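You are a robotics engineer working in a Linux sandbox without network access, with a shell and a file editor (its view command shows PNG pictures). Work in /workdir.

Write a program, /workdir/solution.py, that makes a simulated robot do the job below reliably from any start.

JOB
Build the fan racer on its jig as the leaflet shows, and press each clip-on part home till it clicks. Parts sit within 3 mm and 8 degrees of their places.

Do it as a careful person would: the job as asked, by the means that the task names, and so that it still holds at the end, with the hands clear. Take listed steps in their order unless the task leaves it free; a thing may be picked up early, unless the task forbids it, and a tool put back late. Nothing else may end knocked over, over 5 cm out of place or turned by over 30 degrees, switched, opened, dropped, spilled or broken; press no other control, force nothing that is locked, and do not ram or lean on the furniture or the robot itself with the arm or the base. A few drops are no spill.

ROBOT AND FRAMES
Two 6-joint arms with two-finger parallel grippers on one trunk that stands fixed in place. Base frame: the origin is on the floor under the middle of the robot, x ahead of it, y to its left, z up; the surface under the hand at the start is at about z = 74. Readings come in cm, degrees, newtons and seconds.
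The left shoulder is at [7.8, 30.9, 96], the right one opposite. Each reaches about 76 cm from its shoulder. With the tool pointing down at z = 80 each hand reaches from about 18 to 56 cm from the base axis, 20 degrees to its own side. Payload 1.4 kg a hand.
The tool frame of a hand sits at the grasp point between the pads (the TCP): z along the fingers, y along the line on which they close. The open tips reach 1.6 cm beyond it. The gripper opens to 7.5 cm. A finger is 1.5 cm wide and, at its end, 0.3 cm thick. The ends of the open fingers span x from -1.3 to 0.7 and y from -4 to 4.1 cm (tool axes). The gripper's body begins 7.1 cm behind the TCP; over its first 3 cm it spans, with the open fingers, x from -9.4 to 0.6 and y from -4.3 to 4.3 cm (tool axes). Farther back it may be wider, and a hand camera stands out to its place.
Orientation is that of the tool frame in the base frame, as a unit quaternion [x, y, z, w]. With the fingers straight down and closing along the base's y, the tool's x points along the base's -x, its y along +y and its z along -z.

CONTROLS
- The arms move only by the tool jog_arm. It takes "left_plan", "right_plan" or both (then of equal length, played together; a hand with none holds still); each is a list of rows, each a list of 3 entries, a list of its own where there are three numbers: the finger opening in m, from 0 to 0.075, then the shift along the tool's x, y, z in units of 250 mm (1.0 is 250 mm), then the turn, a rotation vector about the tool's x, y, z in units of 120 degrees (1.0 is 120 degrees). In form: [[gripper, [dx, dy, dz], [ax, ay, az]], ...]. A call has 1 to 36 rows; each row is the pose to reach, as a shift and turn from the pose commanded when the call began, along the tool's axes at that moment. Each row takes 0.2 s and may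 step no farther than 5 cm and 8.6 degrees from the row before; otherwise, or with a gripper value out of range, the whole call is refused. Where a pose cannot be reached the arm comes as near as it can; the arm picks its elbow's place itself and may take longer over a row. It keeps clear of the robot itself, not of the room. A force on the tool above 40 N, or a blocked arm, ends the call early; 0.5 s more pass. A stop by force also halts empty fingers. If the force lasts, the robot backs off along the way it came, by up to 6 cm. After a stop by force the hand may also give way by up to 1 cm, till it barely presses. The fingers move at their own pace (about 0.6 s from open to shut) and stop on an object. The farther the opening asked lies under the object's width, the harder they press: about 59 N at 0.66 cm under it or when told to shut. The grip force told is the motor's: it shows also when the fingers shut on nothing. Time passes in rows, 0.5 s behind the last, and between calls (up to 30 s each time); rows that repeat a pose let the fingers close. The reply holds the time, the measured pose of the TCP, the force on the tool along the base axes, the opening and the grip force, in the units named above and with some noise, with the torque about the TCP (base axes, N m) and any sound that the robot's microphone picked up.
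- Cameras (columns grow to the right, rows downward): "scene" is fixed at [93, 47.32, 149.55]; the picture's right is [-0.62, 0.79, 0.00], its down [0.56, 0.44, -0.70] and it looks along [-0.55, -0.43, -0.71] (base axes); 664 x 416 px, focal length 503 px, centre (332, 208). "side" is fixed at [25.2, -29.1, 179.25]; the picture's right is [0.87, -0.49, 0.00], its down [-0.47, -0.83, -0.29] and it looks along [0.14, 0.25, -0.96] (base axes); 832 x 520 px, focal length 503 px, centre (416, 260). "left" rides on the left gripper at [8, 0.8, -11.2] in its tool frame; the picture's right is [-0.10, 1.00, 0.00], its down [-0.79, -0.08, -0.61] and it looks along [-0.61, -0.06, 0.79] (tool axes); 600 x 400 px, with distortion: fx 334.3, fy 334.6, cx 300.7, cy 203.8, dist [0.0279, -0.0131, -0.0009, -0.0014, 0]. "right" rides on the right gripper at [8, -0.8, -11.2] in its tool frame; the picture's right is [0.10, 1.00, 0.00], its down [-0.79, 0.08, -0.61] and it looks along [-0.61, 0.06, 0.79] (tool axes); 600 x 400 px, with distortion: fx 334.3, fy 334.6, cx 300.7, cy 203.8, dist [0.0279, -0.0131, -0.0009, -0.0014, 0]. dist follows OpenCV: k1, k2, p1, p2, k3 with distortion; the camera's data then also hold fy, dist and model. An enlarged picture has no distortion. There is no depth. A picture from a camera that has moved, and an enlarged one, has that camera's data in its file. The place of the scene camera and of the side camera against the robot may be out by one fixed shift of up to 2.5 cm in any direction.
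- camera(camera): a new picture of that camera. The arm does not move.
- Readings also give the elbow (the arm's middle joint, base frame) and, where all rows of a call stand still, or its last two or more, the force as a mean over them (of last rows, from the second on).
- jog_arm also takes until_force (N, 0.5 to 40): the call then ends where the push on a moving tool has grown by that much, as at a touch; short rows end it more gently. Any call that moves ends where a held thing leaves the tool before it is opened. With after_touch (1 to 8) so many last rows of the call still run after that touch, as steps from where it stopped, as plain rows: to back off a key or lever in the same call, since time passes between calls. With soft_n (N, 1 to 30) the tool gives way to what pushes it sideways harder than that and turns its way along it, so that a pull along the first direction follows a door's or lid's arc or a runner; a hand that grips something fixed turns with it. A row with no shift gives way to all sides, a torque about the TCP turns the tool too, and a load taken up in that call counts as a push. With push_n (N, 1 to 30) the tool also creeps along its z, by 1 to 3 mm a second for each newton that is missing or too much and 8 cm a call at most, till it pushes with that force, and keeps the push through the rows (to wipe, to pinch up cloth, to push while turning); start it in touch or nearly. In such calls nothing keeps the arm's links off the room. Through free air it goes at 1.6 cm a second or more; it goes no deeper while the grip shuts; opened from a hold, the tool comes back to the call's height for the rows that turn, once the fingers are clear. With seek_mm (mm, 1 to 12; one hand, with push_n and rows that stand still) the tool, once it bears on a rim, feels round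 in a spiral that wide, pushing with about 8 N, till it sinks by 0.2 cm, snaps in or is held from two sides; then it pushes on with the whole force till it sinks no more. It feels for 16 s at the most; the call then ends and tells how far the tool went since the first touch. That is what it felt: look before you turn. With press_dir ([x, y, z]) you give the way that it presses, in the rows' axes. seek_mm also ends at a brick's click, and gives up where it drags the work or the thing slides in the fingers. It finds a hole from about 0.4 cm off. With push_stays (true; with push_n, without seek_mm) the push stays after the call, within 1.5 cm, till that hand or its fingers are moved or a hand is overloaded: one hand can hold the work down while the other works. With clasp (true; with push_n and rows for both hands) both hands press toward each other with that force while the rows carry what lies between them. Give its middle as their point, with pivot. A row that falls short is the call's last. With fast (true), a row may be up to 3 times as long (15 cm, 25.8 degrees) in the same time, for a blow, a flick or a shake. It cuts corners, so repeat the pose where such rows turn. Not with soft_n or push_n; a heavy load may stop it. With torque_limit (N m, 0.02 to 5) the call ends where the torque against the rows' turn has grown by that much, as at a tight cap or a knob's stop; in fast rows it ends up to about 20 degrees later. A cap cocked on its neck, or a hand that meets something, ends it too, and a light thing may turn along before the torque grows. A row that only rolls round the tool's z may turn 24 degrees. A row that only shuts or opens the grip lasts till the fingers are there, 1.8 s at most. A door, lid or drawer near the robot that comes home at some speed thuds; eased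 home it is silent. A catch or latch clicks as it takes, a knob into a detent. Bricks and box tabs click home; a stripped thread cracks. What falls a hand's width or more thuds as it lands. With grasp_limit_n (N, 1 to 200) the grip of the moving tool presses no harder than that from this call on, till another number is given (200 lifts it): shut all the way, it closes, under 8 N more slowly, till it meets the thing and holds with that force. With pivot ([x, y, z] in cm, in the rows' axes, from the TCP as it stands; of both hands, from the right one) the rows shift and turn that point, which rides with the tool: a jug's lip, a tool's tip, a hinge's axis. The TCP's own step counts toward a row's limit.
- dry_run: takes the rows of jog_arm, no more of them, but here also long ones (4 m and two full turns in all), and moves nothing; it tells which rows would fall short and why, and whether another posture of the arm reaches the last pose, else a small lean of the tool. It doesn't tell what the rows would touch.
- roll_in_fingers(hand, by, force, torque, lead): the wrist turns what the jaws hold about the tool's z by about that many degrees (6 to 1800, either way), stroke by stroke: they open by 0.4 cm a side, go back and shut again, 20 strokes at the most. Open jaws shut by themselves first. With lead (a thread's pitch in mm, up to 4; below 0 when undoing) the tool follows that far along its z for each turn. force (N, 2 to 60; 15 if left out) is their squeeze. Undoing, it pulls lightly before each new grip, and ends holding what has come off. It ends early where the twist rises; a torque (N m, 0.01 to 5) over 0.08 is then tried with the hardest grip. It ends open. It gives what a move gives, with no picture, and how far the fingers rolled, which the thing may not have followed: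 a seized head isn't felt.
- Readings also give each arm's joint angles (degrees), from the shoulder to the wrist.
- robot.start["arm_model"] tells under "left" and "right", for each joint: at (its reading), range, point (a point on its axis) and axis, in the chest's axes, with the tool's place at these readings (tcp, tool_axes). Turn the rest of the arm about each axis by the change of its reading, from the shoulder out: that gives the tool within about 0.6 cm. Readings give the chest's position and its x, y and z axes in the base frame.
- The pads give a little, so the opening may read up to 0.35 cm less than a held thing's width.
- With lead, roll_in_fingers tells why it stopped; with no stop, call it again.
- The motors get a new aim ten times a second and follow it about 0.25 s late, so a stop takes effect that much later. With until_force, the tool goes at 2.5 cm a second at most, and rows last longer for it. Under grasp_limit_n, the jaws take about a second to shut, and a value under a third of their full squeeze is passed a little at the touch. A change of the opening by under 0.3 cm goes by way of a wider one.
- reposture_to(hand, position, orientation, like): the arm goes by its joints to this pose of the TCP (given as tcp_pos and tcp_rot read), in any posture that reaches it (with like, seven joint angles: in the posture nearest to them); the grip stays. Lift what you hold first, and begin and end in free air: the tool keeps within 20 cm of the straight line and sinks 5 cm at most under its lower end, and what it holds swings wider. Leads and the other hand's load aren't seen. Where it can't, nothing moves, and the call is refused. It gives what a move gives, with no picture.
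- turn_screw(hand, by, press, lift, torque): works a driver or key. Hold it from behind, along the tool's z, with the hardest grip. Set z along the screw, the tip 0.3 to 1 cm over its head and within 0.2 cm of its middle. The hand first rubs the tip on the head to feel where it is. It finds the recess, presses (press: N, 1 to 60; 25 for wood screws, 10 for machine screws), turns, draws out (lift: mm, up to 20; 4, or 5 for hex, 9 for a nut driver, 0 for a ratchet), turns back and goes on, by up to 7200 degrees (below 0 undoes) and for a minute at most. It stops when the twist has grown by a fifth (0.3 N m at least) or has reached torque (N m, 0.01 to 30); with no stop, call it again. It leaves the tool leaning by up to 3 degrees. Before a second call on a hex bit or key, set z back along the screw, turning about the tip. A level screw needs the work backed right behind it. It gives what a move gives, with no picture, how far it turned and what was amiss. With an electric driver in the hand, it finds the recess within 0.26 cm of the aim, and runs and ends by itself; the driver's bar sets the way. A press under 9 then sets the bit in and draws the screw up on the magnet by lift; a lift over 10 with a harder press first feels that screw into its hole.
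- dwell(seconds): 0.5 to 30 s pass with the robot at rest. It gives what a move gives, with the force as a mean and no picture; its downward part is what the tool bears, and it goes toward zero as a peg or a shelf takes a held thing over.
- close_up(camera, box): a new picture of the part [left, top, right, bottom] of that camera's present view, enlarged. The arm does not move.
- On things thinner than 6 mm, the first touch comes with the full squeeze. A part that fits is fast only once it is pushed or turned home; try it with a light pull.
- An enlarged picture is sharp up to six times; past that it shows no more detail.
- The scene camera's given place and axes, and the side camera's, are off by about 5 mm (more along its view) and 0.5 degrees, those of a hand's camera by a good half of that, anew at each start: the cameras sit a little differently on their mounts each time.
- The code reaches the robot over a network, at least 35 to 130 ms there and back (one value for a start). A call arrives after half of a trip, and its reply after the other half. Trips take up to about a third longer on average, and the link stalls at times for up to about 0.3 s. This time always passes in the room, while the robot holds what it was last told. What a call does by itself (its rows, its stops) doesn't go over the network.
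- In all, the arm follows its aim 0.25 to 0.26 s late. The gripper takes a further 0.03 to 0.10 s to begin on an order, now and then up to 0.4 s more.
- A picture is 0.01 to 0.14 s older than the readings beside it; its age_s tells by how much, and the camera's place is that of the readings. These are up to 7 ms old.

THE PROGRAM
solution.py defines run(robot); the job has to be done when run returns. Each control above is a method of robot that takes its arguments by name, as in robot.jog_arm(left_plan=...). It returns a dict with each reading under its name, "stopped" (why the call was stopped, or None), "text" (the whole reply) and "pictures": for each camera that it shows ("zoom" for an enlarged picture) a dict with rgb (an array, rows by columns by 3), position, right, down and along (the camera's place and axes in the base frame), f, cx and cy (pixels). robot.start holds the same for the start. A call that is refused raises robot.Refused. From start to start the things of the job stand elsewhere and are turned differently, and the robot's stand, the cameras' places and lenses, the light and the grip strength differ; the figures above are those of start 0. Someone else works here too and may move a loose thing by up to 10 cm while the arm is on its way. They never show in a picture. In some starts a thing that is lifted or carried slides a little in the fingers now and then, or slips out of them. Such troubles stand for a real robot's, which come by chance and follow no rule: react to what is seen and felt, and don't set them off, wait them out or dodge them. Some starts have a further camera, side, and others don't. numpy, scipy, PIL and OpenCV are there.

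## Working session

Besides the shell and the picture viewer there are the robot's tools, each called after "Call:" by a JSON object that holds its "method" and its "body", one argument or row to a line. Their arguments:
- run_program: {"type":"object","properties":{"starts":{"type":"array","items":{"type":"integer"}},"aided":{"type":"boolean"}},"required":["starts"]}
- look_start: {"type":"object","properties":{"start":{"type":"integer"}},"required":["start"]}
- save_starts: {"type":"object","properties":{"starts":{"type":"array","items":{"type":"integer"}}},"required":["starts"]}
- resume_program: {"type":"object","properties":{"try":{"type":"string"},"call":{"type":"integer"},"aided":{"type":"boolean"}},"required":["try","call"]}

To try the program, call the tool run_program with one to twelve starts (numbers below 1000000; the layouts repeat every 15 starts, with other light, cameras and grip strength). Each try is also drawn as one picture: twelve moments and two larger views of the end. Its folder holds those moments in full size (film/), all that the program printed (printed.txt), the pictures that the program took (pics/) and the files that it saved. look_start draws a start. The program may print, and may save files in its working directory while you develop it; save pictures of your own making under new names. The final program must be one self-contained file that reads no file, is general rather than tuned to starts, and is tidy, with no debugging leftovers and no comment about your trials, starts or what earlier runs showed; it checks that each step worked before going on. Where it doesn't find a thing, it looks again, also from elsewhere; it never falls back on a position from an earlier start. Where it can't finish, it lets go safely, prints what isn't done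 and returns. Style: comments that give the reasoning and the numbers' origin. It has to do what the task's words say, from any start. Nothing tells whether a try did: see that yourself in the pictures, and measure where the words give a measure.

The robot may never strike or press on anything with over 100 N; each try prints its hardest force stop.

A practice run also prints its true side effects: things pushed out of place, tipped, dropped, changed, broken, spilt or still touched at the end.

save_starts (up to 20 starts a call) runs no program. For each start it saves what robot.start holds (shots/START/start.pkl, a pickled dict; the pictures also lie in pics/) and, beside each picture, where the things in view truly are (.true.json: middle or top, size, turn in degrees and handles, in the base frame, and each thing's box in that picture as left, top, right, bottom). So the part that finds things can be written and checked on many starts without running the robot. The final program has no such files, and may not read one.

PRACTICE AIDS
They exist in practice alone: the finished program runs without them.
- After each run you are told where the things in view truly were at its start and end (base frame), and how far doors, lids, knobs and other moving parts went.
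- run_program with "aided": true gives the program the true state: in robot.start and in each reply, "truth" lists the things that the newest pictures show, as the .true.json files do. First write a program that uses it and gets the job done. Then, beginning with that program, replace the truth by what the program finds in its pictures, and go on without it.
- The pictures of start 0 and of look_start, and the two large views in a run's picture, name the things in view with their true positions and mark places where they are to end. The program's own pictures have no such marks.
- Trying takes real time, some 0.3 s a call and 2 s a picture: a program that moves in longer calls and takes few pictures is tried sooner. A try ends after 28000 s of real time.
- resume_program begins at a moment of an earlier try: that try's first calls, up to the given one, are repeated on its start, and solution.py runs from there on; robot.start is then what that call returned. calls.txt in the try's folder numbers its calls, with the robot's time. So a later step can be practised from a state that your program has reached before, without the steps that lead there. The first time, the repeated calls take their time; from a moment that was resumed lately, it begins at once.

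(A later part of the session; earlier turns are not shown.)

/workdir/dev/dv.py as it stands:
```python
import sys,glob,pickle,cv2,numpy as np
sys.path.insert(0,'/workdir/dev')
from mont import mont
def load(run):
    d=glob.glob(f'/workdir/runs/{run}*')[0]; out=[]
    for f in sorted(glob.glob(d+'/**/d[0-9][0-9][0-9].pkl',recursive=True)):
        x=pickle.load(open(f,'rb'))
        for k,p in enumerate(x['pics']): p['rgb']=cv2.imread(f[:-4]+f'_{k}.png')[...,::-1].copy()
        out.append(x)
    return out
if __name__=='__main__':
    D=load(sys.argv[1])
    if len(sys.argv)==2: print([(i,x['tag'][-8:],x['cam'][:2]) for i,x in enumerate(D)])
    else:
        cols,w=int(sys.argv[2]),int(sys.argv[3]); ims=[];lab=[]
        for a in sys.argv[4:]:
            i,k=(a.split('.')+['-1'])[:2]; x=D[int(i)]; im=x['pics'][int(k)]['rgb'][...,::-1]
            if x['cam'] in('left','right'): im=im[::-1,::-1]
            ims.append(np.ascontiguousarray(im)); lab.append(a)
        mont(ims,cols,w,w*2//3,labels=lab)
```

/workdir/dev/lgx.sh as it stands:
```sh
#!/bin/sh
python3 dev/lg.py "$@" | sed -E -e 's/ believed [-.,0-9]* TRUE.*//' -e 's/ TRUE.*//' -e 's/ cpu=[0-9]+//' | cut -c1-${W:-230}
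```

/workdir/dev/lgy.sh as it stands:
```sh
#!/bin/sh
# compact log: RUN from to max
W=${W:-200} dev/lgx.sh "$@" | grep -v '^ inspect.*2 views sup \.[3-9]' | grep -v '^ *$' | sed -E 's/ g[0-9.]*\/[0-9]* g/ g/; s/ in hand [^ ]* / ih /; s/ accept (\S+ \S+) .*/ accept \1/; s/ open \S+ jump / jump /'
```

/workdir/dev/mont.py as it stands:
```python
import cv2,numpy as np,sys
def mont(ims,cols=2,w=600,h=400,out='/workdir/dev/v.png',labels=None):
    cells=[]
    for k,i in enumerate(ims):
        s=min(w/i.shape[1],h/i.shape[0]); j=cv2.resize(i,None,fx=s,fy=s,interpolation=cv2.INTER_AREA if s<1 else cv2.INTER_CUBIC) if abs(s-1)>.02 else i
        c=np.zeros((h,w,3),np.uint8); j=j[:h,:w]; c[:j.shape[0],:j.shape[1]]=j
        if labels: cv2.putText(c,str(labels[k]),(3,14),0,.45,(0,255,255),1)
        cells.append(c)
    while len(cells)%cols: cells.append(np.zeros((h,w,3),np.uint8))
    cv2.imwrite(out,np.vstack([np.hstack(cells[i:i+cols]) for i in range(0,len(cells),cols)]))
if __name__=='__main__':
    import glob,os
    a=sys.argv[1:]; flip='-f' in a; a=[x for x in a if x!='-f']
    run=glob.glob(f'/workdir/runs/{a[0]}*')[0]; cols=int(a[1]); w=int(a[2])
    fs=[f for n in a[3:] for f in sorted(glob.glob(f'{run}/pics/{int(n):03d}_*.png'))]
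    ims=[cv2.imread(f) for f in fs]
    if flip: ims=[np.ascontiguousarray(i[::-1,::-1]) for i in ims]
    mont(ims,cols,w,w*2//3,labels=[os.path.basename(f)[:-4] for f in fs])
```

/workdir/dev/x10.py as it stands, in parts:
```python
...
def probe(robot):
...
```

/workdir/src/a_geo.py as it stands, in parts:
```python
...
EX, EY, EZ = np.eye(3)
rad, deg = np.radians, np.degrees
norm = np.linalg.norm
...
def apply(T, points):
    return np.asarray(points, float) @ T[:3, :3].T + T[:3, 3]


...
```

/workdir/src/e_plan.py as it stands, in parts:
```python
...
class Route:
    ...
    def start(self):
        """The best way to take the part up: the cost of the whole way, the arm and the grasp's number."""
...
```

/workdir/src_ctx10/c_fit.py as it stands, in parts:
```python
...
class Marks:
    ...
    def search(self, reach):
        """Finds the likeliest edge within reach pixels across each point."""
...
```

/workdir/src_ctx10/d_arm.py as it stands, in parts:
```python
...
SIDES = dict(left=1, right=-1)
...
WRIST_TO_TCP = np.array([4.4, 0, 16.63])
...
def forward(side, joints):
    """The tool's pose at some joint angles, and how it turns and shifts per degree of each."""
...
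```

Call:
{"method": "run_program", "body": {
  "starts": [30,34,35,38,36,39,42,40],
  "aided": false
}}

```text
start 30: the program ran to its end; ended at 431 s after 403 calls; force stops 0; side effects: racer keeper0 is still touched; picture: runs/027_start30/film.png
truly, at the start (base frame, cm): racer wheel set middle [35.4, 36.5, 76.6], turned 177.0 degrees; racer wheel set middle [43.2, 37.4, 76.6], turned 122.0 degrees; racer battery middle [46.4, 15.6, 76.0], turned -143.0 degrees; racer motor middle [60.5, -30.8, 76.6], turned -180.0 degrees; axle keeper middle [39.1, 5.2, 75.9], turned -171.0 degrees; axle keeper middle [36.0, 27.9, 75.9], turned 4.0 degrees; bumper middle [63.0, 11.9, 76.2], turned 43.0 degrees; marker lamp middle [47.9, 0.7, 76.1], turned 125.0 degrees; marker lamp middle [46.2, 20.2, 76.1], turned -173.0 degrees; battery strap middle [35.7, 17.7, 76.3], turned -119.0 degrees; power jumper middle [49.7, 4.2, 76.2], turned -106.0 degrees; motor pylon middle [69.1, -25.8, 76.0], turned 158.0 degrees; motor clamp middle [49.6, -37.7, 76.1], turned 34.0 degrees; pink propeller middle [51.2, -30.0, 76.7], turned -90.0 degrees; fan guard middle [50.0, -22.0, 79.4], turned -90.0 degrees; tail fin middle [40.3, -45.3, 74.5], turned 179.0 degrees
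truly, at the end (base frame, cm): racer wheel set middle [54.8, -1.9, 77.2], turned 90.0 degrees; racer wheel set middle [54.9, 9.1, 77.2], turned 90.0 degrees; racer battery middle [46.4, 15.6, 76.0], turned -143.0 degrees; racer motor middle [60.5, -30.8, 76.6], turned -180.0 degrees; axle keeper middle [38.9, 5.2, 76.0], turned -170.0 degrees; axle keeper middle [54.9, 9.0, 77.4], turned 89.0 degrees; bumper middle [63.0, 11.9, 76.2], turned 43.0 degrees; marker lamp middle [47.9, 0.7, 76.1], turned 125.0 degrees; marker lamp middle [46.2, 20.2, 76.1], turned -173.0 degrees; battery strap middle [35.7, 17.7, 76.3], turned -119.0 degrees; power jumper middle [49.7, 4.2, 76.2], turned -106.0 degrees; motor pylon middle [69.1, -25.8, 76.0], turned 158.0 degrees; motor clamp middle [49.6, -37.7, 76.1], turned 34.0 degrees; pink propeller middle [51.2, -30.0, 76.7], turned -90.0 degrees; fan guard middle [50.0, -22.0, 79.4], turned -90.0 degrees; tail fin middle [40.3, -45.3, 74.5], turned 179.0 degrees
abort

start 34: the program ran to its end; ended at 432 s after 380 calls; force stops 0; side effects: none; picture: runs/027_start34/film.png
truly, at the start (base frame, cm): racer wheel set middle [43.9, 26.7, 76.6], turned 30.0 degrees; racer wheel set middle [57.7, 16.1, 77.1], turned -128.0 degrees; racer battery middle [37.0, -11.7, 76.0], turned -65.0 degrees; racer motor middle [55.5, -40.8, 76.6], turned -180.0 degrees; axle keeper middle [31.4, -11.7, 75.9], turned -159.0 degrees; axle keeper middle [39.5, 11.4, 75.9], turned 167.0 degrees; bumper middle [39.2, -1.0, 76.2], turned 96.0 degrees; marker lamp middle [55.7, 3.3, 76.1], turned -154.0 degrees; marker lamp middle [56.6, 29.3, 74.9], turned 19.0 degrees; battery strap middle [41.3, 5.3, 76.3],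 turned 29.0 degrees; power jumper middle [35.5, -49.8, 74.7], turned 152.0 degrees; motor pylon middle [59.1, -18.0, 77.2], turned -156.0 degrees; motor clamp middle [32.6, -26.9, 76.7], turned -57.0 degrees; pink propeller middle [46.2, -40.0, 76.7], turned -90.0 degrees; fan guard middle [45.0, -32.0, 79.4], turned -90.0 degrees; tail fin middle [32.8, -42.2, 78.9], turned -44.0 degrees
truly, at the end (base frame, cm): racer wheel set middle [50.1, -12.0, 77.2], turned 91.0 degrees; racer wheel set middle [49.9, -1.0, 77.2], turned -90.0 degrees; racer battery middle [42.3, -16.4, 76.0], turned -64.0 degrees; racer motor middle [55.5, -40.8, 76.6], turned -180.0 degrees; axle keeper middle [50.0, -1.0, 77.4], turned -90.0 degrees; axle keeper middle [50.0, -12.0, 77.4], turned 91.0 degrees; bumper middle [39.2, -1.0, 76.2], turned 96.0 degrees; marker lamp middle [55.7, 3.3, 76.1], turned -154.0 degrees; marker lamp middle [56.6, 29.3, 74.9], turned 19.0 degrees; battery strap middle [41.3, 5.3, 76.3], turned 29.0 degrees; power jumper middle [35.5, -49.8, 74.7], turned 152.0 degrees; motor pylon middle [59.1, -18.0, 77.2], turned -156.0 degrees; motor clamp middle [32.6, -26.9, 76.7], turned -57.0 degrees; pink propeller middle [46.2, -40.0, 76.7], turned -90.0 degrees; fan guard middle [45.0, -32.0, 79.4], turned -90.0 degrees; tail fin middle [32.8, -42.2, 78.9], turned -44.0 degrees
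abort

start 35: the program ran to its end; ended at 431 s after 413 calls; force stops 0; side effects: racer keeper0 is still touched; picture: runs/027_start35/film.png
truly, at the start (base frame, cm): racer wheel set middle [44.9, 8.7, 77.1], turned 37.0 degrees; racer wheel set middle [52.7, 41.1, 77.1], turned -98.0 degrees; racer battery middle [48.1, 20.0, 76.0], turned 106.0 degrees; racer motor middle [60.5, -25.8, 76.6], turned -180.0 degrees; axle keeper middle [32.8, 22.1, 75.3], turned 76.0 degrees; axle keeper middle [33.8, 15.7, 75.6], turned -138.0 degrees; bumper middle [37.3, 43.8, 75.6], turned 106.0 degrees; marker lamp middle [59.7, 14.9, 76.1], turned -97.0 degrees; marker lamp middle [48.6, -1.2, 76.1], turned -36.0 degrees; battery strap middle [44.6, -26.3, 76.3], turned 32.0 degrees; power jumper middle [63.1, -6.3, 76.2], turned -126.0 degrees; motor pylon middle [41.6, -16.9, 77.2], turned 132.0 degrees; motor clamp middle [37.5, -4.4, 76.7], turned -58.0 degrees; pink propeller middle [51.2, -25.0, 76.7], turned -90.0 degrees; fan guard middle [50.0, -17.0, 79.4], turned -90.0 degrees; tail fin middle [67.8, -21.8, 77.7], turned -140.0 degrees
truly, at the end (base frame, cm): racer wheel set middle [54.9, 14.0, 77.2], turned 90.0 degrees; racer wheel set middle [55.0, 3.1, 77.2], turned -90.0 degrees; racer battery middle [55.0, 9.6, 77.4], turned -90.0 degrees; racer motor middle [60.5, -25.8, 76.6], turned -180.0 degrees; axle keeper middle [55.0, 3.0, 77.4], turned 89.0 degrees; axle keeper middle [55.0, 14.0, 77.4], turned -91.0 degrees; bumper middle [37.3, 43.9, 75.5], turned 105.0 degrees; marker lamp middle [59.7, 14.9, 76.1], turned -97.0 degrees; marker lamp middle [48.6, -1.2, 76.1], turned -36.0 degrees; battery strap middle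 [44.6, -26.3, 76.3], turned 32.0 degrees; power jumper middle [63.1, -6.3, 76.2], turned -126.0 degrees; motor pylon middle [41.6, -16.9, 77.2], turned 132.0 degrees; motor clamp middle [37.5, -4.4, 76.7], turned -58.0 degrees; pink propeller middle [51.2, -25.0, 76.7], turned -90.0 degrees; fan guard middle [50.0, -17.0, 79.4], turned -90.0 degrees; tail fin middle [67.8, -21.8, 77.7], turned -140.0 degrees
abort

start 38: the program ran to its end; ended at 431 s after 403 calls; force stops 0; side effects: none; picture: runs/027_start38/film.png
truly, at the start (base frame, cm): racer wheel set middle [30.9, 32.5, 76.6], turned 95.0 degrees; racer wheel set middle [57.9, 10.5, 77.1], turned 110.0 degrees; racer battery middle [42.5, 9.1, 76.0], turned -21.0 degrees; racer motor middle [55.5, -30.8, 76.6], turned -180.0 degrees; axle keeper middle [39.2, 38.7, 75.4], turned -34.0 degrees; axle keeper middle [32.7, 14.5, 75.9], turned -39.0 degrees; bumper middle [47.3, 38.3, 75.5], turned -90.0 degrees; marker lamp middle [58.5, 17.3, 76.1], turned -177.0 degrees; marker lamp middle [40.1, 26.7, 76.1], turned 170.0 degrees; battery strap middle [35.1, -22.1, 76.3], turned -152.0 degrees; power jumper middle [41.4, -6.6, 76.2], turned 38.0 degrees; motor pylon middle [33.3, -36.0, 77.2], turned 36.0 degrees; motor clamp middle [40.2, -16.7, 76.7], turned 141.0 degrees; pink propeller middle [46.2, -30.0, 76.7], turned -90.0 degrees; fan guard middle [45.0, -22.0, 79.4], turned -90.0 degrees; tail fin middle [32.4, -9.9, 78.9], turned 49.0 degrees
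truly, at the end (base frame, cm): racer wheel set middle [32.3, 32.5, 77.1], turned 95.0 degrees; racer wheel set middle [50.2, 9.1, 77.2], turned 89.0 degrees; racer battery middle [42.5, 9.1, 76.0], turned -21.0 degrees; racer motor middle [55.5, -30.8, 76.6], turned -180.0 degrees; axle keeper middle [39.2, 38.8, 75.4], turned -33.0 degrees; axle keeper middle [32.7, 14.5, 75.9], turned -39.0 degrees; bumper middle [47.3, 38.3, 75.5], turned -90.0 degrees; marker lamp middle [58.5, 17.3, 76.1], turned -177.0 degrees; marker lamp middle [40.1, 26.7, 76.1], turned 170.0 degrees; battery strap middle [35.1, -22.1, 76.3], turned -152.0 degrees; power jumper middle [41.4, -6.6, 76.2], turned 38.0 degrees; motor pylon middle [33.3, -36.0, 77.2], turned 36.0 degrees; motor clamp middle [40.2, -16.7, 76.7], turned 141.0 degrees; pink propeller middle [46.2, -30.0, 76.7], turned -90.0 degrees; fan guard middle [45.0, -22.0, 79.4], turned -90.0 degrees; tail fin middle [32.5, -9.9, 78.9], turned 49.0 degrees
abort

start 36: the program ran to its end; ended at 288 s after 266 calls; force stops 0; side effects: none; picture: runs/027_start36/film.png
truly, at the start (base frame, cm): racer wheel set middle [35.6, 30.3, 75.9], turned 82.0 degrees; racer wheel set middle [37.9, 21.9, 77.1], turned 10.0 degrees; racer battery middle [28.5, -8.1, 75.7], turned 117.0 degrees; racer motor middle [55.5, -40.8, 76.6], turned -180.0 degrees; axle keeper middle [46.0, 8.9, 75.9], turned 112.0 degrees; axle keeper middle [44.4, 27.7, 75.6], turned -129.0 degrees; bumper middle [28.8, 17.2, 76.0], turned -95.0 degrees; marker lamp middle [30.9, -21.2, 76.1], turned -133.0 degrees; marker lamp middle [60.5, -9.3, 76.1], turned -23.0 degrees; battery strap middle [59.2, -24.2, 76.3],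 turned 77.0 degrees; power jumper middle [30.1, -41.0, 76.2], turned 152.0 degrees; motor pylon middle [29.6, -33.9, 77.2], turned -149.0 degrees; motor clamp middle [43.4, -11.1, 76.7], turned 176.0 degrees; pink propeller middle [46.2, -40.0, 76.7], turned -90.0 degrees; fan guard middle [45.0, -32.0, 79.4], turned -90.0 degrees; tail fin middle [37.5, -9.0, 78.9], turned 133.0 degrees
truly, at the end (base frame, cm): racer wheel set middle [35.6, 30.3, 75.9], turned 82.0 degrees; racer wheel set middle [49.8, -1.0, 77.2], turned 90.0 degrees; racer battery middle [28.5, -8.1, 75.7], turned 117.0 degrees; racer motor middle [55.5, -40.8, 76.6], turned -180.0 degrees; axle keeper middle [46.0, 8.9, 75.9], turned 112.0 degrees; axle keeper middle [44.4, 27.7, 75.6], turned -129.0 degrees; bumper middle [28.8, 17.2, 76.0], turned -95.0 degrees; marker lamp middle [30.9, -21.2, 76.1], turned -133.0 degrees; marker lamp middle [60.5, -9.3, 76.1], turned -23.0 degrees; battery strap middle [59.2, -24.2, 76.3], turned 77.0 degrees; power jumper middle [30.1, -41.0, 76.2], turned 152.0 degrees; motor pylon middle [29.6, -33.9, 77.2], turned -149.0 degrees; motor clamp middle [43.4, -11.1, 76.7], turned 176.0 degrees; pink propeller middle [46.2, -40.0, 76.7], turned -90.0 degrees; fan guard middle [45.0, -32.0, 79.4], turned -90.0 degrees; tail fin middle [37.5, -9.0, 78.9], turned 133.0 degrees
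Not fitted: wheels, keeper, keeper, battery, jumper, strap, bumper, lamp, lamp, pylon, motor, clamp, propeller, fin, guard
0 of 0 fitted clips are home. The last mishap: the left arm doesn't get where it is sent

start 39: the program ran to its end; ended at 431 s after 387 calls; force stops 0; side effects: none; picture: runs/027_start39/film.png
truly, at the start (base frame, cm): racer wheel set middle [58.3, 8.2, 77.1], turned -41.0 degrees; racer wheel set middle [47.3, 34.4, 76.6], turned 163.0 degrees; racer battery middle [34.9, -10.5, 76.0], turned -95.0 degrees; racer motor middle [55.5, -35.8, 76.6], turned -180.0 degrees; axle keeper middle [28.0, 31.4, 75.4], turned 146.0 degrees; axle keeper middle [59.4, -12.4, 75.9], turned 139.0 degrees; bumper middle [30.9, 10.9, 76.2], turned -34.0 degrees; marker lamp middle [53.0, 20.9, 76.1], turned -30.0 degrees; marker lamp middle [57.0, 29.2, 76.1], turned -81.0 degrees; battery strap middle [29.6, 2.6, 75.8], turned -117.0 degrees; power jumper middle [40.3, -32.3, 76.2], turned -130.0 degrees; motor pylon middle [58.7, -28.0, 77.2], turned -36.0 degrees; motor clamp middle [50.5, -20.2, 76.7], turned 89.0 degrees; pink propeller middle [46.2, -35.0, 76.7], turned -90.0 degrees; fan guard middle [45.0, -27.0, 79.4], turned -90.0 degrees; tail fin middle [30.9, -19.6, 78.9], turned -46.0 degrees
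truly, at the end (base frame, cm): racer wheel set middle [49.8, -6.9, 77.2], turned -90.0 degrees; racer wheel set middle [49.9, 4.1, 77.2], turned 90.0 degrees; racer battery middle [49.9, -0.4, 77.4], turned -90.0 degrees; racer motor middle [55.5, -35.8, 76.6], turned -180.0 degrees; axle keeper middle [50.0, 4.0, 77.4], turned -88.0 degrees; axle keeper middle [50.0, -7.0, 77.4], turned 90.0 degrees; bumper middle [30.9, 10.9, 76.2], turned -34.0 degrees; marker lamp middle [53.0, 20.9, 76.1], turned -30.0 degrees; marker lamp middle [57.0, 29.2, 76.1], turned -81.0 degrees; battery strap middle [29.6, 2.6, 75.8], turned -117.0 degrees; power jumper middle [40.3, -32.3, 76.2], turned -130.0 degrees; motor pylon middle [58.7, -28.0, 77.2], turned -36.0 degrees; motor clamp middle [50.5, -20.2, 76.7], turned 89.0 degrees; pink propeller middle [46.2, -35.0, 76.7], turned -90.0 degrees; fan guard middle [45.0, -27.0, 79.4], turned -90.0 degrees; tail fin middle [30.9, -19.6, 78.9], turned -46.0 degrees
abort

start 42: the program ran to its end; ended at 432 s after 397 calls; force stops 0; side effects: none; picture: runs/027_start42/film.png
truly, at the start (base frame, cm): racer wheel set middle [58.1, 8.5, 77.1], turned 33.0 degrees; racer wheel set middle [36.0, 9.2, 77.1], turned 142.0 degrees; racer battery middle [28.9, -14.3, 75.9], turned -37.0 degrees; racer motor middle [55.5, -25.8, 76.6], turned -180.0 degrees; axle keeper middle [45.7, 40.7, 75.9], turned 5.0 degrees; axle keeper middle [31.1, 37.2, 75.9], turned 23.0 degrees; bumper middle [27.6, 28.4, 75.0], turned 8.0 degrees; marker lamp middle [60.4, 34.1, 76.1], turned -69.0 degrees; marker lamp middle [57.5, 22.3, 76.1], turned 158.0 degrees; battery strap middle [41.0, 21.3, 76.3], turned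 66.0 degrees; power jumper middle [48.5, -33.6, 75.0], turned -53.0 degrees; motor pylon middle [60.8, -28.8, 77.2], turned 103.0 degrees; motor clamp middle [39.7, -24.4, 76.7], turned -140.0 degrees; pink propeller middle [46.2, -25.0, 76.7], turned -90.0 degrees; fan guard middle [45.0, -17.0, 79.4], turned -90.0 degrees; tail fin middle [38.5, -31.0, 78.9], turned 16.0 degrees
truly, at the end (base frame, cm): racer wheel set middle [49.8, 3.1, 77.2], turned 90.0 degrees; racer wheel set middle [49.9, 14.1, 77.2], turned -90.0 degrees; racer battery middle [49.9, 9.6, 77.4], turned -90.0 degrees; racer motor middle [55.5, -25.8, 76.6], turned -180.0 degrees; axle keeper middle [50.0, 3.1, 77.4], turned -89.0 degrees; axle keeper middle [50.0, 14.1, 77.4], turned 90.0 degrees; bumper middle [27.6, 28.4, 75.0], turned 8.0 degrees; marker lamp middle [60.4, 34.1, 76.1], turned -69.0 degrees; marker lamp middle [57.5, 22.3, 76.1], turned 158.0 degrees; battery strap middle [41.0, 21.3, 76.3], turned 66.0 degrees; power jumper middle [48.5, -33.6, 75.0], turned -53.0 degrees; motor pylon middle [60.8, -28.8, 77.2], turned 103.0 degrees; motor clamp middle [39.7, -24.4, 76.7], turned -140.0 degrees; pink propeller middle [46.2, -25.0, 76.7], turned -90.0 degrees; fan guard middle [45.0, -17.0, 79.4], turned -90.0 degrees; tail fin middle [38.5, -31.0, 78.9], turned 16.0 degrees
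abort

start 40: the program ran to its end; ended at 431 s after 373 calls; force stops 0; side effects: none; picture: runs/027_start40/film.png
truly, at the start (base frame, cm): racer wheel set middle [57.9, 39.3, 77.1], turned -171.0 degrees; racer wheel set middle [46.0, 44.9, 76.5], turned -151.0 degrees; racer battery middle [58.1, -13.7, 76.0], turned -100.0 degrees; racer motor middle [60.5, -25.8, 76.6], turned -180.0 degrees; axle keeper middle [44.6, 29.9, 75.9], turned 157.0 degrees; axle keeper middle [36.9, 2.7, 75.9], turned 153.0 degrees; bumper middle [52.2, 41.2, 76.2], turned 10.0 degrees; marker lamp middle [36.2, 15.5, 76.1], turned 112.0 degrees; marker lamp middle [64.2, 1.1, 76.1], turned 42.0 degrees; battery strap middle [32.3, 36.9, 74.8], turned -177.0 degrees; power jumper middle [32.9, -17.6, 74.7], turned -27.0 degrees; motor pylon middle [36.2, -10.9, 77.2], turned 32.0 degrees; motor clamp middle [64.8, 8.2, 76.7], turned 106.0 degrees; pink propeller middle [51.2, -25.0, 76.7], turned -90.0 degrees; fan guard middle [50.0, -17.0, 79.4], turned -90.0 degrees; tail fin middle [46.4, -33.8, 77.7], turned 162.0 degrees
truly, at the end (base frame, cm): racer wheel set middle [54.8, 2.9, 77.2], turned -90.0 degrees; racer wheel set middle [54.8, 13.9, 77.2], turned -90.0 degrees; racer battery middle [58.1, -13.7, 76.0], turned -100.0 degrees; racer motor middle [60.5, -25.8, 76.6], turned -180.0 degrees; axle keeper middle [55.0, 14.0, 77.4], turned 90.0 degrees; axle keeper middle [55.0, 3.0, 77.4], turned -91.0 degrees; bumper middle [52.2, 41.2, 76.2], turned 10.0 degrees; marker lamp middle [36.2, 15.5, 76.1], turned 112.0 degrees; marker lamp middle [64.2, 1.1, 76.1], turned 42.0 degrees; battery strap middle [32.3, 36.9, 74.8],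 turned -177.0 degrees; power jumper middle [32.9, -17.6, 74.7], turned -27.0 degrees; motor pylon middle [36.2, -10.9, 77.2], turned 32.0 degrees; motor clamp middle [64.8, 8.2, 76.7], turned 106.0 degrees; pink propeller middle [51.2, -25.0, 76.7], turned -90.0 degrees; fan guard middle [50.0, -17.0, 79.4], turned -90.0 degrees; tail fin middle [46.4, -33.8, 77.7], turned 162.0 degrees
abort
```

```bash
cd /workdir
cat > dev/t46.py <<'E'
import re,glob,numpy as np
np.set_printoptions(suppress=True,precision=2)
R={0:[],1:[]}
for f in glob.glob('runs/027_*/log.txt'):
    t=open(f).read()
    for m in re.finditer(r'SET (\d) (\[[^]]*\])(?: RLX (\[[^]]*\]))? GRP (\[[^]]*\]) g\S+ GRP (\[[^]]*\]) g\S+ off \S+ sup \S+ in hand \S+ (\S+) \d+\n VIS (\[[^]]*\])',t):
        v=lambda s:np.array(s.strip('[]').replace(',',' ').split(),float)
        R[int(m[1])].append([v(m[2]),v(m[3] or m[2]),v(m[4]),v(m[5]),v(m[7]),v(m[6])])
for k in R:
    a=np.array(R[k]); print('relax',k,len(a))
    for n,x in zip(('set','rlx','g1','g2','vis','inhand'),a.swapaxes(0,1)): print(' ',n,x.mean(0),x.std(0))
E
python3 dev/t46.py; grep -h -o "GOAL.*" runs/027_*/log.txt | cut -c1-210 | head; python3 - <<'E'
import pickle,glob,collections,re
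P=sum((pickle.load(open(f,'rb')) for f in glob.glob('/workdir/runs/027_*/probe.pkl')),[])
print(len(P)); c=collections.Counter(re.sub(r'[-\d.]+','#',t)[:330] for _,_,t in P)
for k,n in c.most_common(12): print(n,k)
E
```

```text
relax 0 17
  set [-0.05  0.01  0.03] [0.1  0.06 0.21]
  rlx [-0.05  0.01  0.03] [0.1  0.06 0.21]
  g1 [-0.07 -0.   -0.12] [0.2  0.14 0.29]
  g2 [-0.06  0.   -0.12] [0.2  0.14 0.29]
  vis [-0.06 -0.01 -0.15] [0.21 0.16 0.28]
  inhand [-0.01  0.07  0.14] [0.11 0.2  0.31]
relax 1 20
  set [-0.04 -0.02 -0.02] [0.08 0.06 0.06]
  rlx [-0.06 -0.01 -0.01] [0.08 0.06 0.06]
  g1 [-0.06 -0.01 -0.01] [0.08 0.06 0.07]
  g2 [-0.06 -0.   -0.01] [0.08 0.06 0.07]
  vis [-0.06 -0.   -0.04] [0.08 0.08 0.08]
  inhand [-0.01  0.02  0.04] [0.09 0.1  0.1 ]
GOAL [41.   -6.5  77.07] BEFORE [40.94 -6.39 77.05] open +1.21 jump 0.04,-0.02,0.01 set down at [-8. -6.  2.] tilt 0 sup 0.41 -0.6,-1.0,0.1° -0.06,0.18,-0.04 36
GOAL [39.  22.5 75.2] BEFORE [38.75 22.54 75.14] open +1.21 jump -0.07,-0.04,0.14 set down at [-10.  23.   0.] tilt 0 sup 0.71 -0.1,-0.0,-0.4° -0.29,-0.02,-0.01 53
GOAL [39.  22.5 75.2] BEFORE [38.85 22.61 75.25] open +1.21 jump 0.17,0.04,0.20 set down at [-10.  23.   0.] tilt 0 sup 0.78 -0.1,-0.0,-0.5° -0.14,0.13,0.00 58
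GOAL [39.  22.5 75.2] BEFORE [38.72 22.65 75.21] open +1.21 jump -0.13,-0.05,0.13 set down at [-10.  23.   0.] tilt 0 sup 0.71 -0.1,0.1,0.2° -0.39,0.11,-0.00 63
GOAL [41.97 12.38 75.24] BEFORE [41.95 12.32 75.29] open +1.21 jump 0.01,-0.03,-0.02 set down at [-6. 21.  0.] tilt 1 sup 0.73 0.9,0.2,0.7° -0.02,-0.05,-0.03 68
GOAL [40.  32.  75.2] BEFORE [39.79 31.99 75.16] open +1.21 jump -0.03,0.05,0.04 set down at [-10.  26.   0.] tilt 0 sup 0.70 0.1,0.0,0.3° -0.31,0.14,-0.00 61
GOAL [39.5 20.5 75.2] BEFORE [39.22 20.53 75.3 ] open +1.21 jump 0.03,0.10,0.31 set down at [-6. 27.  0.] tilt 0 sup 0.77 -0.0,0.0,-0.5° -0.32,0.05,0.00 46
GOAL [38.5 -1.  75.2] BEFORE [38.35 -1.18 75.17] open +1.21 jump 0.02,0.01,0.01 set down at [-5. -6.  0.] tilt 0 sup 0.75 0.0,-0.1,-0.2° -0.08,-0.10,-0.02 63
GOAL [39.5 29.  75.2] BEFORE [39.3  29.1  75.23] open +1.21 jump 0.06,-0.07,0.20 set down at [-4. 24.  0.] tilt 0 sup 0.55 -0.3,0.0,-0.2° -0.19,0.05,-0.01 68
720
450 every row is in reach
21 left hand would fall short: row #, # (row #: the arm would meet the robot's body; short by # cm and # degrees; no clear posture reaches the last pose from here; it does with the tool turned by [#, #, #] degrees about the base axes)
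18 left hand would fall short: row # (row #: the arm would meet the robot's body; short by # cm and # degrees; no clear posture reaches the last pose from here; it does with the tool turned by [#, #, #] degrees about the base axes)
13 right hand would fall short: row #, #, # (row #: the arm would meet the robot's body; short by # cm and # degrees; no clear posture reaches the last pose from here; it does with the tool turned by [#, #, #] degrees about the base axes)
12 right hand would fall short: row # (row #: the arm would meet the robot's body; short by # cm and # degrees; no clear posture reaches the last pose from here; it does with the tool turned by [#, #, #] degrees about the base axes)
11 right hand would fall short: row #, # (row #: the arm would meet the robot's body; short by # cm and # degrees; no clear posture reaches the last pose from here; it does with the tool turned by [#, #, #] degrees about the base axes)
10 right hand would fall short: row #, #, #, # (row #: the arm would meet the robot's body; short by # cm and # degrees; no clear posture reaches the last pose from here; it does with the tool turned by [#, #, #] degrees about the base axes)
9 left hand would fall short: row #, #, #, # (row #: the arm would meet the robot's body; short by # cm and # degrees; no clear posture reaches the last pose from here; it does with the tool turned by [#, #, #] degrees about the base axes)
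6 left hand would fall short: row #, #, #, #, #, # (row #: the arm would meet the robot's body; short by # cm and # degrees; no clear posture reaches the last pose from here; it does with the tool turned by [#, #, #] degrees about the base axes)
6 right hand would fall short: row #, #, #, #, #, #, #, # (row #: the arm would meet the other arm; short by # cm and # degrees; no clear posture reaches the last pose from here; it does with the tool turned by [#, #, #] degrees about the base axes)
5 right hand would fall short: row #, #, #, #, #, #, #, #, #, #, #, #, #, #, #, # (row #: the arm would meet the other arm; short by # cm and # degrees; no clear posture reaches the last pose from here; it does with the tool turned by [#, #, #] degrees about the base axes)
4 left hand would fall short: row #, #, #, # (row #: the arm would meet the robot's body; short by # cm and # degrees; no clear posture reaches the last pose from here)
```

```bash
cd /workdir && cat > dev/t47.py <<'E'
exec(open('dev/lib.py').read())
import re,collections
P=sum((pickle.load(open(f,'rb')) for f in sorted(glob.glob('/workdir/runs/027_*/probe.pkl'))),[])
S=[]; c=collections.Counter()
for side,way,t in P:
    m=re.search(r'short: row ([\d, ]+) \(row (\d+): ([^;]*); short by ([\d.]+) cm and ([\d.]+)',t)
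    if not m:
        c[t[:40]]+=1; S.append((side,way,None,None,0)); continue
    rows=[int(x) for x in m[1].split(',')]; c[m[3]]+=1
    S.append((side,way,rows,m[3],int(m[2]),float(m[4])))
if __name__=='__main__':
    print(c)
    print([t for _,_,t in P if 'short' in t and 'meet' not in t][:2])
    far=[(round(w[-1,2],1),r is not None and why[:12]) for s,w,r,why,*_ in S if w[-1,2]<28.1 and 'other' not in (why or '')]; print(sorted(far)[::3])
    for s,w,r,why,*x in [x for x in S if x[3] and 'body' in x[3]][:25]:
        j=w[r[0]-1]; T=forward(s,j)[0]; m=np.array([1,SIDES[s],1])
        print(s[0],r[0],len(r),j.round(),'wr',(apply(T,-WRIST_TO_TCP)*m).round(),'cam',(apply(T,(8,0,-11.2))*m).round(),'tcp',(T[:3,3]*m).round())
E
python3 dev/t47.py; python3 -c "
import pickle;s=pickle.load(open('/workdir/shots/0/start.pkl','rb'));print(s['arm_model']['left'])"
```

```text
Counter({'every row is in reach': 450, "the arm would meet the robot's body": 148, 'the arm would meet the other arm': 119, 'joint 4 at its end (1 is at the shoulder)': 2, 'joint 6 at its end (1 is at the shoulder)': 1})
['left hand would fall short: row 30 (row 30: joint 4 at its end (1 is at the shoulder); short by 2.6 cm and 313.0 degrees; another posture of the arm reaches the last pose)', 'left hand would fall short: row 29 (row 29: joint 4 at its end (1 is at the shoulder); short by 2.3 cm and 303.0 degrees; another posture of the arm reaches the last pose)']
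[(np.float64(14.7), False), (np.float64(17.8), False), (np.float64(18.3), False), (np.float64(18.5), False), (np.float64(19.4), False), (np.float64(20.3), False), (np.float64(20.6), False), (np.float64(21.0), False), (np.float64(21.5), False), (np.float64(22.1), False), (np.float64(22.7), False), (np.float64(23.1), False), (np.float64(23.5), False), (np.float64(23.6), False), (np.float64(24.0), False), (np.float64(24.5), False), (np.float64(24.9), False), (np.float64(25.7), False), (np.float64(25.8), False), (np.float64(25.9), False), (np.float64(26.2), False), (np.float64(26.4), False), (np.float64(26.7), False), (np.float64(27.4), False), (np.float64(27.6), False), (np.float64(27.8), False)]
l 30 1 [-67.  23. 120. -11.  29. -44.] wr [21. -4. 99.] cam [17. -7. 87.] tcp [ 30. -11.  86.]
l 29 2 [  9.  25. 155. -18. -37. -35.] wr [27. 34. 88.] cam [19. 23. 85.] tcp [29. 22. 76.]
l 29 2 [-50.  10. 138.   5.  31. -62.] wr [24.  8. 98.] cam [19.  5. 86.] tcp [32.  7. 83.]
l 26 5 [-71.  24. 151. -27.  37.  89.] wr [14.  6. 90.] cam [26. 12. 92.] tcp [29.  5. 81.]
l 29 2 [-70.  20. 129.  -9.   9.  69.] wr [18. -2. 97.] cam [29.  4. 91.] tcp [27. -8. 84.]
l 27 4 [-30.  -7. 140.  54.  48. -34.] wr [ 23.  20. 102.] cam [13. 25. 95.] tcp [24. 32. 90.]
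l 29 2 [-73.  44. 111.  39.  39.  28.] wr [16. -3. 88.] cam [20. 10. 90.] tcp [25.  7. 78.]
l 23 8 [ 50.  10. 144.  26. -11. -49.] wr [20. 47. 95.] cam [23. 35. 92.] tcp [24. 41. 80.]
l 25 6 [-60.  20. 125.  -1.  30. -39.] wr [23.  0. 98.] cam [18.  1. 85.] tcp [32. -2. 83.]
r 27 4 [ 39.  22. 156. -35.  -6.  81.] wr [24. 15. 90.] cam [19.  5. 84.] tcp [30.  7. 77.]
r 23 8 [ 69.  25. 125.   8. -24. -67.] wr [18. -1. 95.] cam [28.  7. 93.] tcp [29. -1. 82.]
r 21 10 [ 62.  19. 124.  47. -28. -53.] wr [19.  5. 98.] cam [26. 16. 99.] tcp [27. 14. 85.]
r 30 1 [ 80.  65.  54.  32. -31. -98.] wr [ 15. -23.  94.] cam [ 29. -22.  97.] tcp [ 29. -28.  84.]
r 29 2 [ 31.  13. 148. -10.  -1.  41.] wr [28. 17. 94.] cam [19. 13. 85.] tcp [31. 12. 78.]
r 28 3 [ 72.  37. 100.  51. -27. -10.] wr [18. -6. 96.] cam [18.  7. 94.] tcp [24.  2. 82.]
r 28 3 [ 66.  48.  85.  30. -36.  60.] wr [ 25. -12.  94.] cam [ 19. -11.  82.] tcp [ 32. -11.  79.]
r 25 6 [ 56.  36. 132.  43. -36. -49.] wr [20.  9. 89.] cam [25. 21. 94.] tcp [26. 23. 80.]
r 29 2 [ 19. -10. 162.  17.  10. -77.] wr [21. 25. 96.] cam [23. 36. 88.] tcp [23. 26. 79.]
l 27 4 [-55.  21. 142. -12.  42. -61.] wr [22.  7. 92.] cam [18.  5. 79.] tcp [32.  8. 78.]
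l 26 5 [ 50. -10. 154.  30. -46.  39.] wr [17. 44. 98.] cam [11. 38. 88.] tcp [24. 35. 85.]
l 30 1 [ -65.   54.   87.    9.    3. -105.] wr [ 26. -13.  90.] cam [ 17. -23.  86.] tcp [ 26. -23.  76.]
l 30 1 [ 84.  21. 136.  53. -47. -52.] wr [ 8. 53. 94.] cam [ 18.  47. 101.] tcp [22. 45. 88.]
l 27 4 [-70.  43.  92.  37.  37. -31.] wr [ 21. -10.  95.] cam [16. -2. 85.] tcp [28. -6. 80.]
l 29 2 [-69.  52. 101.  57.  29.  58.] wr [19. -3. 87.] cam [28.  6. 90.] tcp [26.  9. 77.]
l 30 1 [-64.  28. 114.  40.  15.  66.] wr [21. -1. 97.] cam [30.  9. 94.] tcp [28.  5. 82.]
{'at': [-27.22, 5.61, 0.0, 92.96, 81.38, 90.82, -27.0], 'range': [[-148.0, 173.0], [-88.0, 118.0], [0.0, 0.0], [2.0, 175.0], [-88.0, 88.0], [2.0, 178.0], [-118.0, 118.0]], 'point': [[6.0, 30.0, -4.09], [7.78, 30.91, 0.0], [7.78, 30.91, 0.0], [10.08, 32.09, 26.27], [32.41, 43.59, 28.56], [35.93, 45.4, 21.16], [32.4, 43.64, 17.63]], 'axis': [[0.0, 0.0, -1.0], [-0.4575, 0.8892, 0.0], [0.0, 0.0, 0.0], [-0.4575, 0.8892, 0.0], [-0.4575, 0.8892, 0.0], [0.8892, 0.4575, 0.0009], [0.0058, -0.0131, 0.9999]], 'slides': [False, False, False, False, False, False, False], 'tcp': [27.92, 43.79, 4.55], 'tool_axes': [[-1.0, -0.0039, 0.0057], [-0.0038, 0.9999, 0.0132], [-0.0058, 0.0131, -0.9999]]}
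```

```bash
cd /workdir && cat > dev/t48.py <<'E'
__name__='x'; exec(open('dev/t47.py').read())
from scipy.optimize import differential_evolution
J=[];Y=[];SD=[]
for s,w,r,why,*x in S:
    if r is None: idx=[(29,0),(24,0)]
    elif 'body' in why: idx=[(r[0]-1,1),(r[0]-2,0),(r[0]-4,0)]+[(min(r[0]+1,r[-1]-1),1)]
    else: idx=[(max(r[0]-3,0),0)]
    for i,y in idx: J.append(w[i]); Y.append(y); SD.append(s)
J=np.array(J);Y=np.array(Y);SD=np.array(SD)
T=np.array([forward(s,j)[0] for s,j in zip(SD,J)]); sg=np.array([SIDES[s] for s in SD])
pts=lambda p:(T[:,:3,:3]@np.array(p,float).T).swapaxes(1,2)+T[:,None,:3,3]
wr=pts([-WRIST_TO_TCP])[:,0]
az=rad(J[:,0]); out=np.c_[np.cos(az),np.sin(az),0*az]; tw=lambda a:np.sin(rad(a))[:,None]*out+np.cos(rad(a))[:,None]*EZ
link=tw(J[:,1:4].sum(1)); pit=wr-7.4*link; sh=np.c_[6+0*az,30*sg,96+0*az]; el=sh+2*out+26.4*tw(J[:,1])
G=dict(cam=pts([(8.3,0,-11.5)]),wrist=wr[:,None],pit=pit[:,None],mot=pts([(-4.4,0,-13),(-4.4,0,-9)]),body=pts([(x,y,-9) for x in(-8,-1) for y in (-4,4)]),fore=np.stack([pit+(el-pit)*k for k in(.3,.6)],1))
def dbox(P,lo,hi): return norm(np.maximum(np.maximum(lo-P,P-hi),0),axis=-1).min(1)
def dseg(P,a,b):
    a,b=a[:,None],b[:,None]; t=np.clip(((P-a)*(b-a)).sum(-1)/((b-a)**2).sum(-1),0,1); return norm(P-a-t[...,None]*(b-a),axis=-1).min(1)
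names=list(G)
def feats(p):
    xm,zt,yh,mx,mr,br,ur=p[:7]; rs=p[7:]
    F={}
    for n,r in zip(names,rs):
        P=G[n]; F[n,'beam']=dbox(P,np.array([-9,-yh,zt-6]),np.array([xm,yh,zt]))-r
        F[n,'mast']=norm(P[...,:2]-(mx,0),axis=-1).min(1)-r-mr
        if n in('cam','body','mot'):
            F[n,'base']=dseg(P,sh-8*EZ,sh)-r-br; F[n,'upper']=dseg(P,sh,el)-r-ur
    return F
def loss(p):
    d=np.min(list(feats(p).values()),0); return np.minimum(np.maximum((2*Y-1)*d+.2,0),2).mean()
r=differential_evolution(loss,[(12,18),(86,95),(38,50),(-3,8),(2,10),(2,9),(1,8)]+[(0,9)]*6,seed=0,maxiter=120,popsize=8,tol=0)
print(r.fun,r.x.round(1),names); F=feats(r.x); K=list(F); A=np.array(list(F.values())); d=A.min(0)
print('pos',Y.sum(),'missed by>',[(d[Y==1]>k).sum() for k in(0,1,2,3)],'false by>',[(d[Y==0]<-k).sum() for k in(0,1,2)],collections.Counter(K[k] for k in A.argmin(0)[(Y==1)&(d<1)]))
for i in np.flatnonzero((Y==1)&(d>1.5))[:14]: print(SD[i][0],J[i].round(),d[i].round(1),K[A[:,i].argmin()],'wr',wr[i].round(),'cam',G['cam'][i,0].round())
E
time python3 dev/t48.py
```

```text
0.06809166923121751 [17.6 88.4 46.6 -2.6  2.2  7.1  8.   0.2  1.1  1.4  0.7  0.7  9. ] ['cam', 'wrist', 'pit', 'mot', 'body', 'fore']
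pos 296 missed by> [np.int64(74), np.int64(17), np.int64(5), np.int64(2)] false by> [np.int64(91), np.int64(0), np.int64(0)] Counter({('cam', 'beam'): 115, ('body', 'beam'): 112, ('wrist', 'beam'): 25, ('fore', 'beam'): 12, ('mot', 'beam'): 7, ('cam', 'upper'): 6, ('body', 'base'): 2})
r [ 69.  51.  85.  26. -39.  62.] 2.3 ('cam', 'beam') wr [23. 13. 92.] cam [17. 13. 80.]
l [-55.  21. 142. -12.  42. -61.] 2.8 ('cam', 'beam') wr [22.  7. 92.] cam [18.  5. 79.]
l [-61.  22. 146. -18.  45. -67.] 2.2 ('wrist', 'beam') wr [19.  7. 91.] cam [16.  3. 79.]
r [ 60.  27. 139. -21. -45.  66.] 3.1 ('wrist', 'beam') wr [21. -4. 91.] cam [18.  0. 78.]
r [ 60.  27. 139. -21. -45.  66.] 3.1 ('wrist', 'beam') wr [21. -4. 91.] cam [18.  0. 78.]
l [ 52. -14. 153.  32. -11. -85.] 1.7 ('body', 'beam') wr [ 17.  44. 100.] cam [27. 35. 97.]
l [-49.  23. 150. -34.  23. -64.] 2.0 ('cam', 'beam') wr [23. 10. 91.] cam [18.  3. 80.]
l [-56.  25. 154. -42.  25. -71.] 1.8 ('wrist', 'beam') wr [20. 10. 90.] cam [15.  2. 80.]
real	0m49.295s
user	0m49.133s
sys	0m0.064s
```

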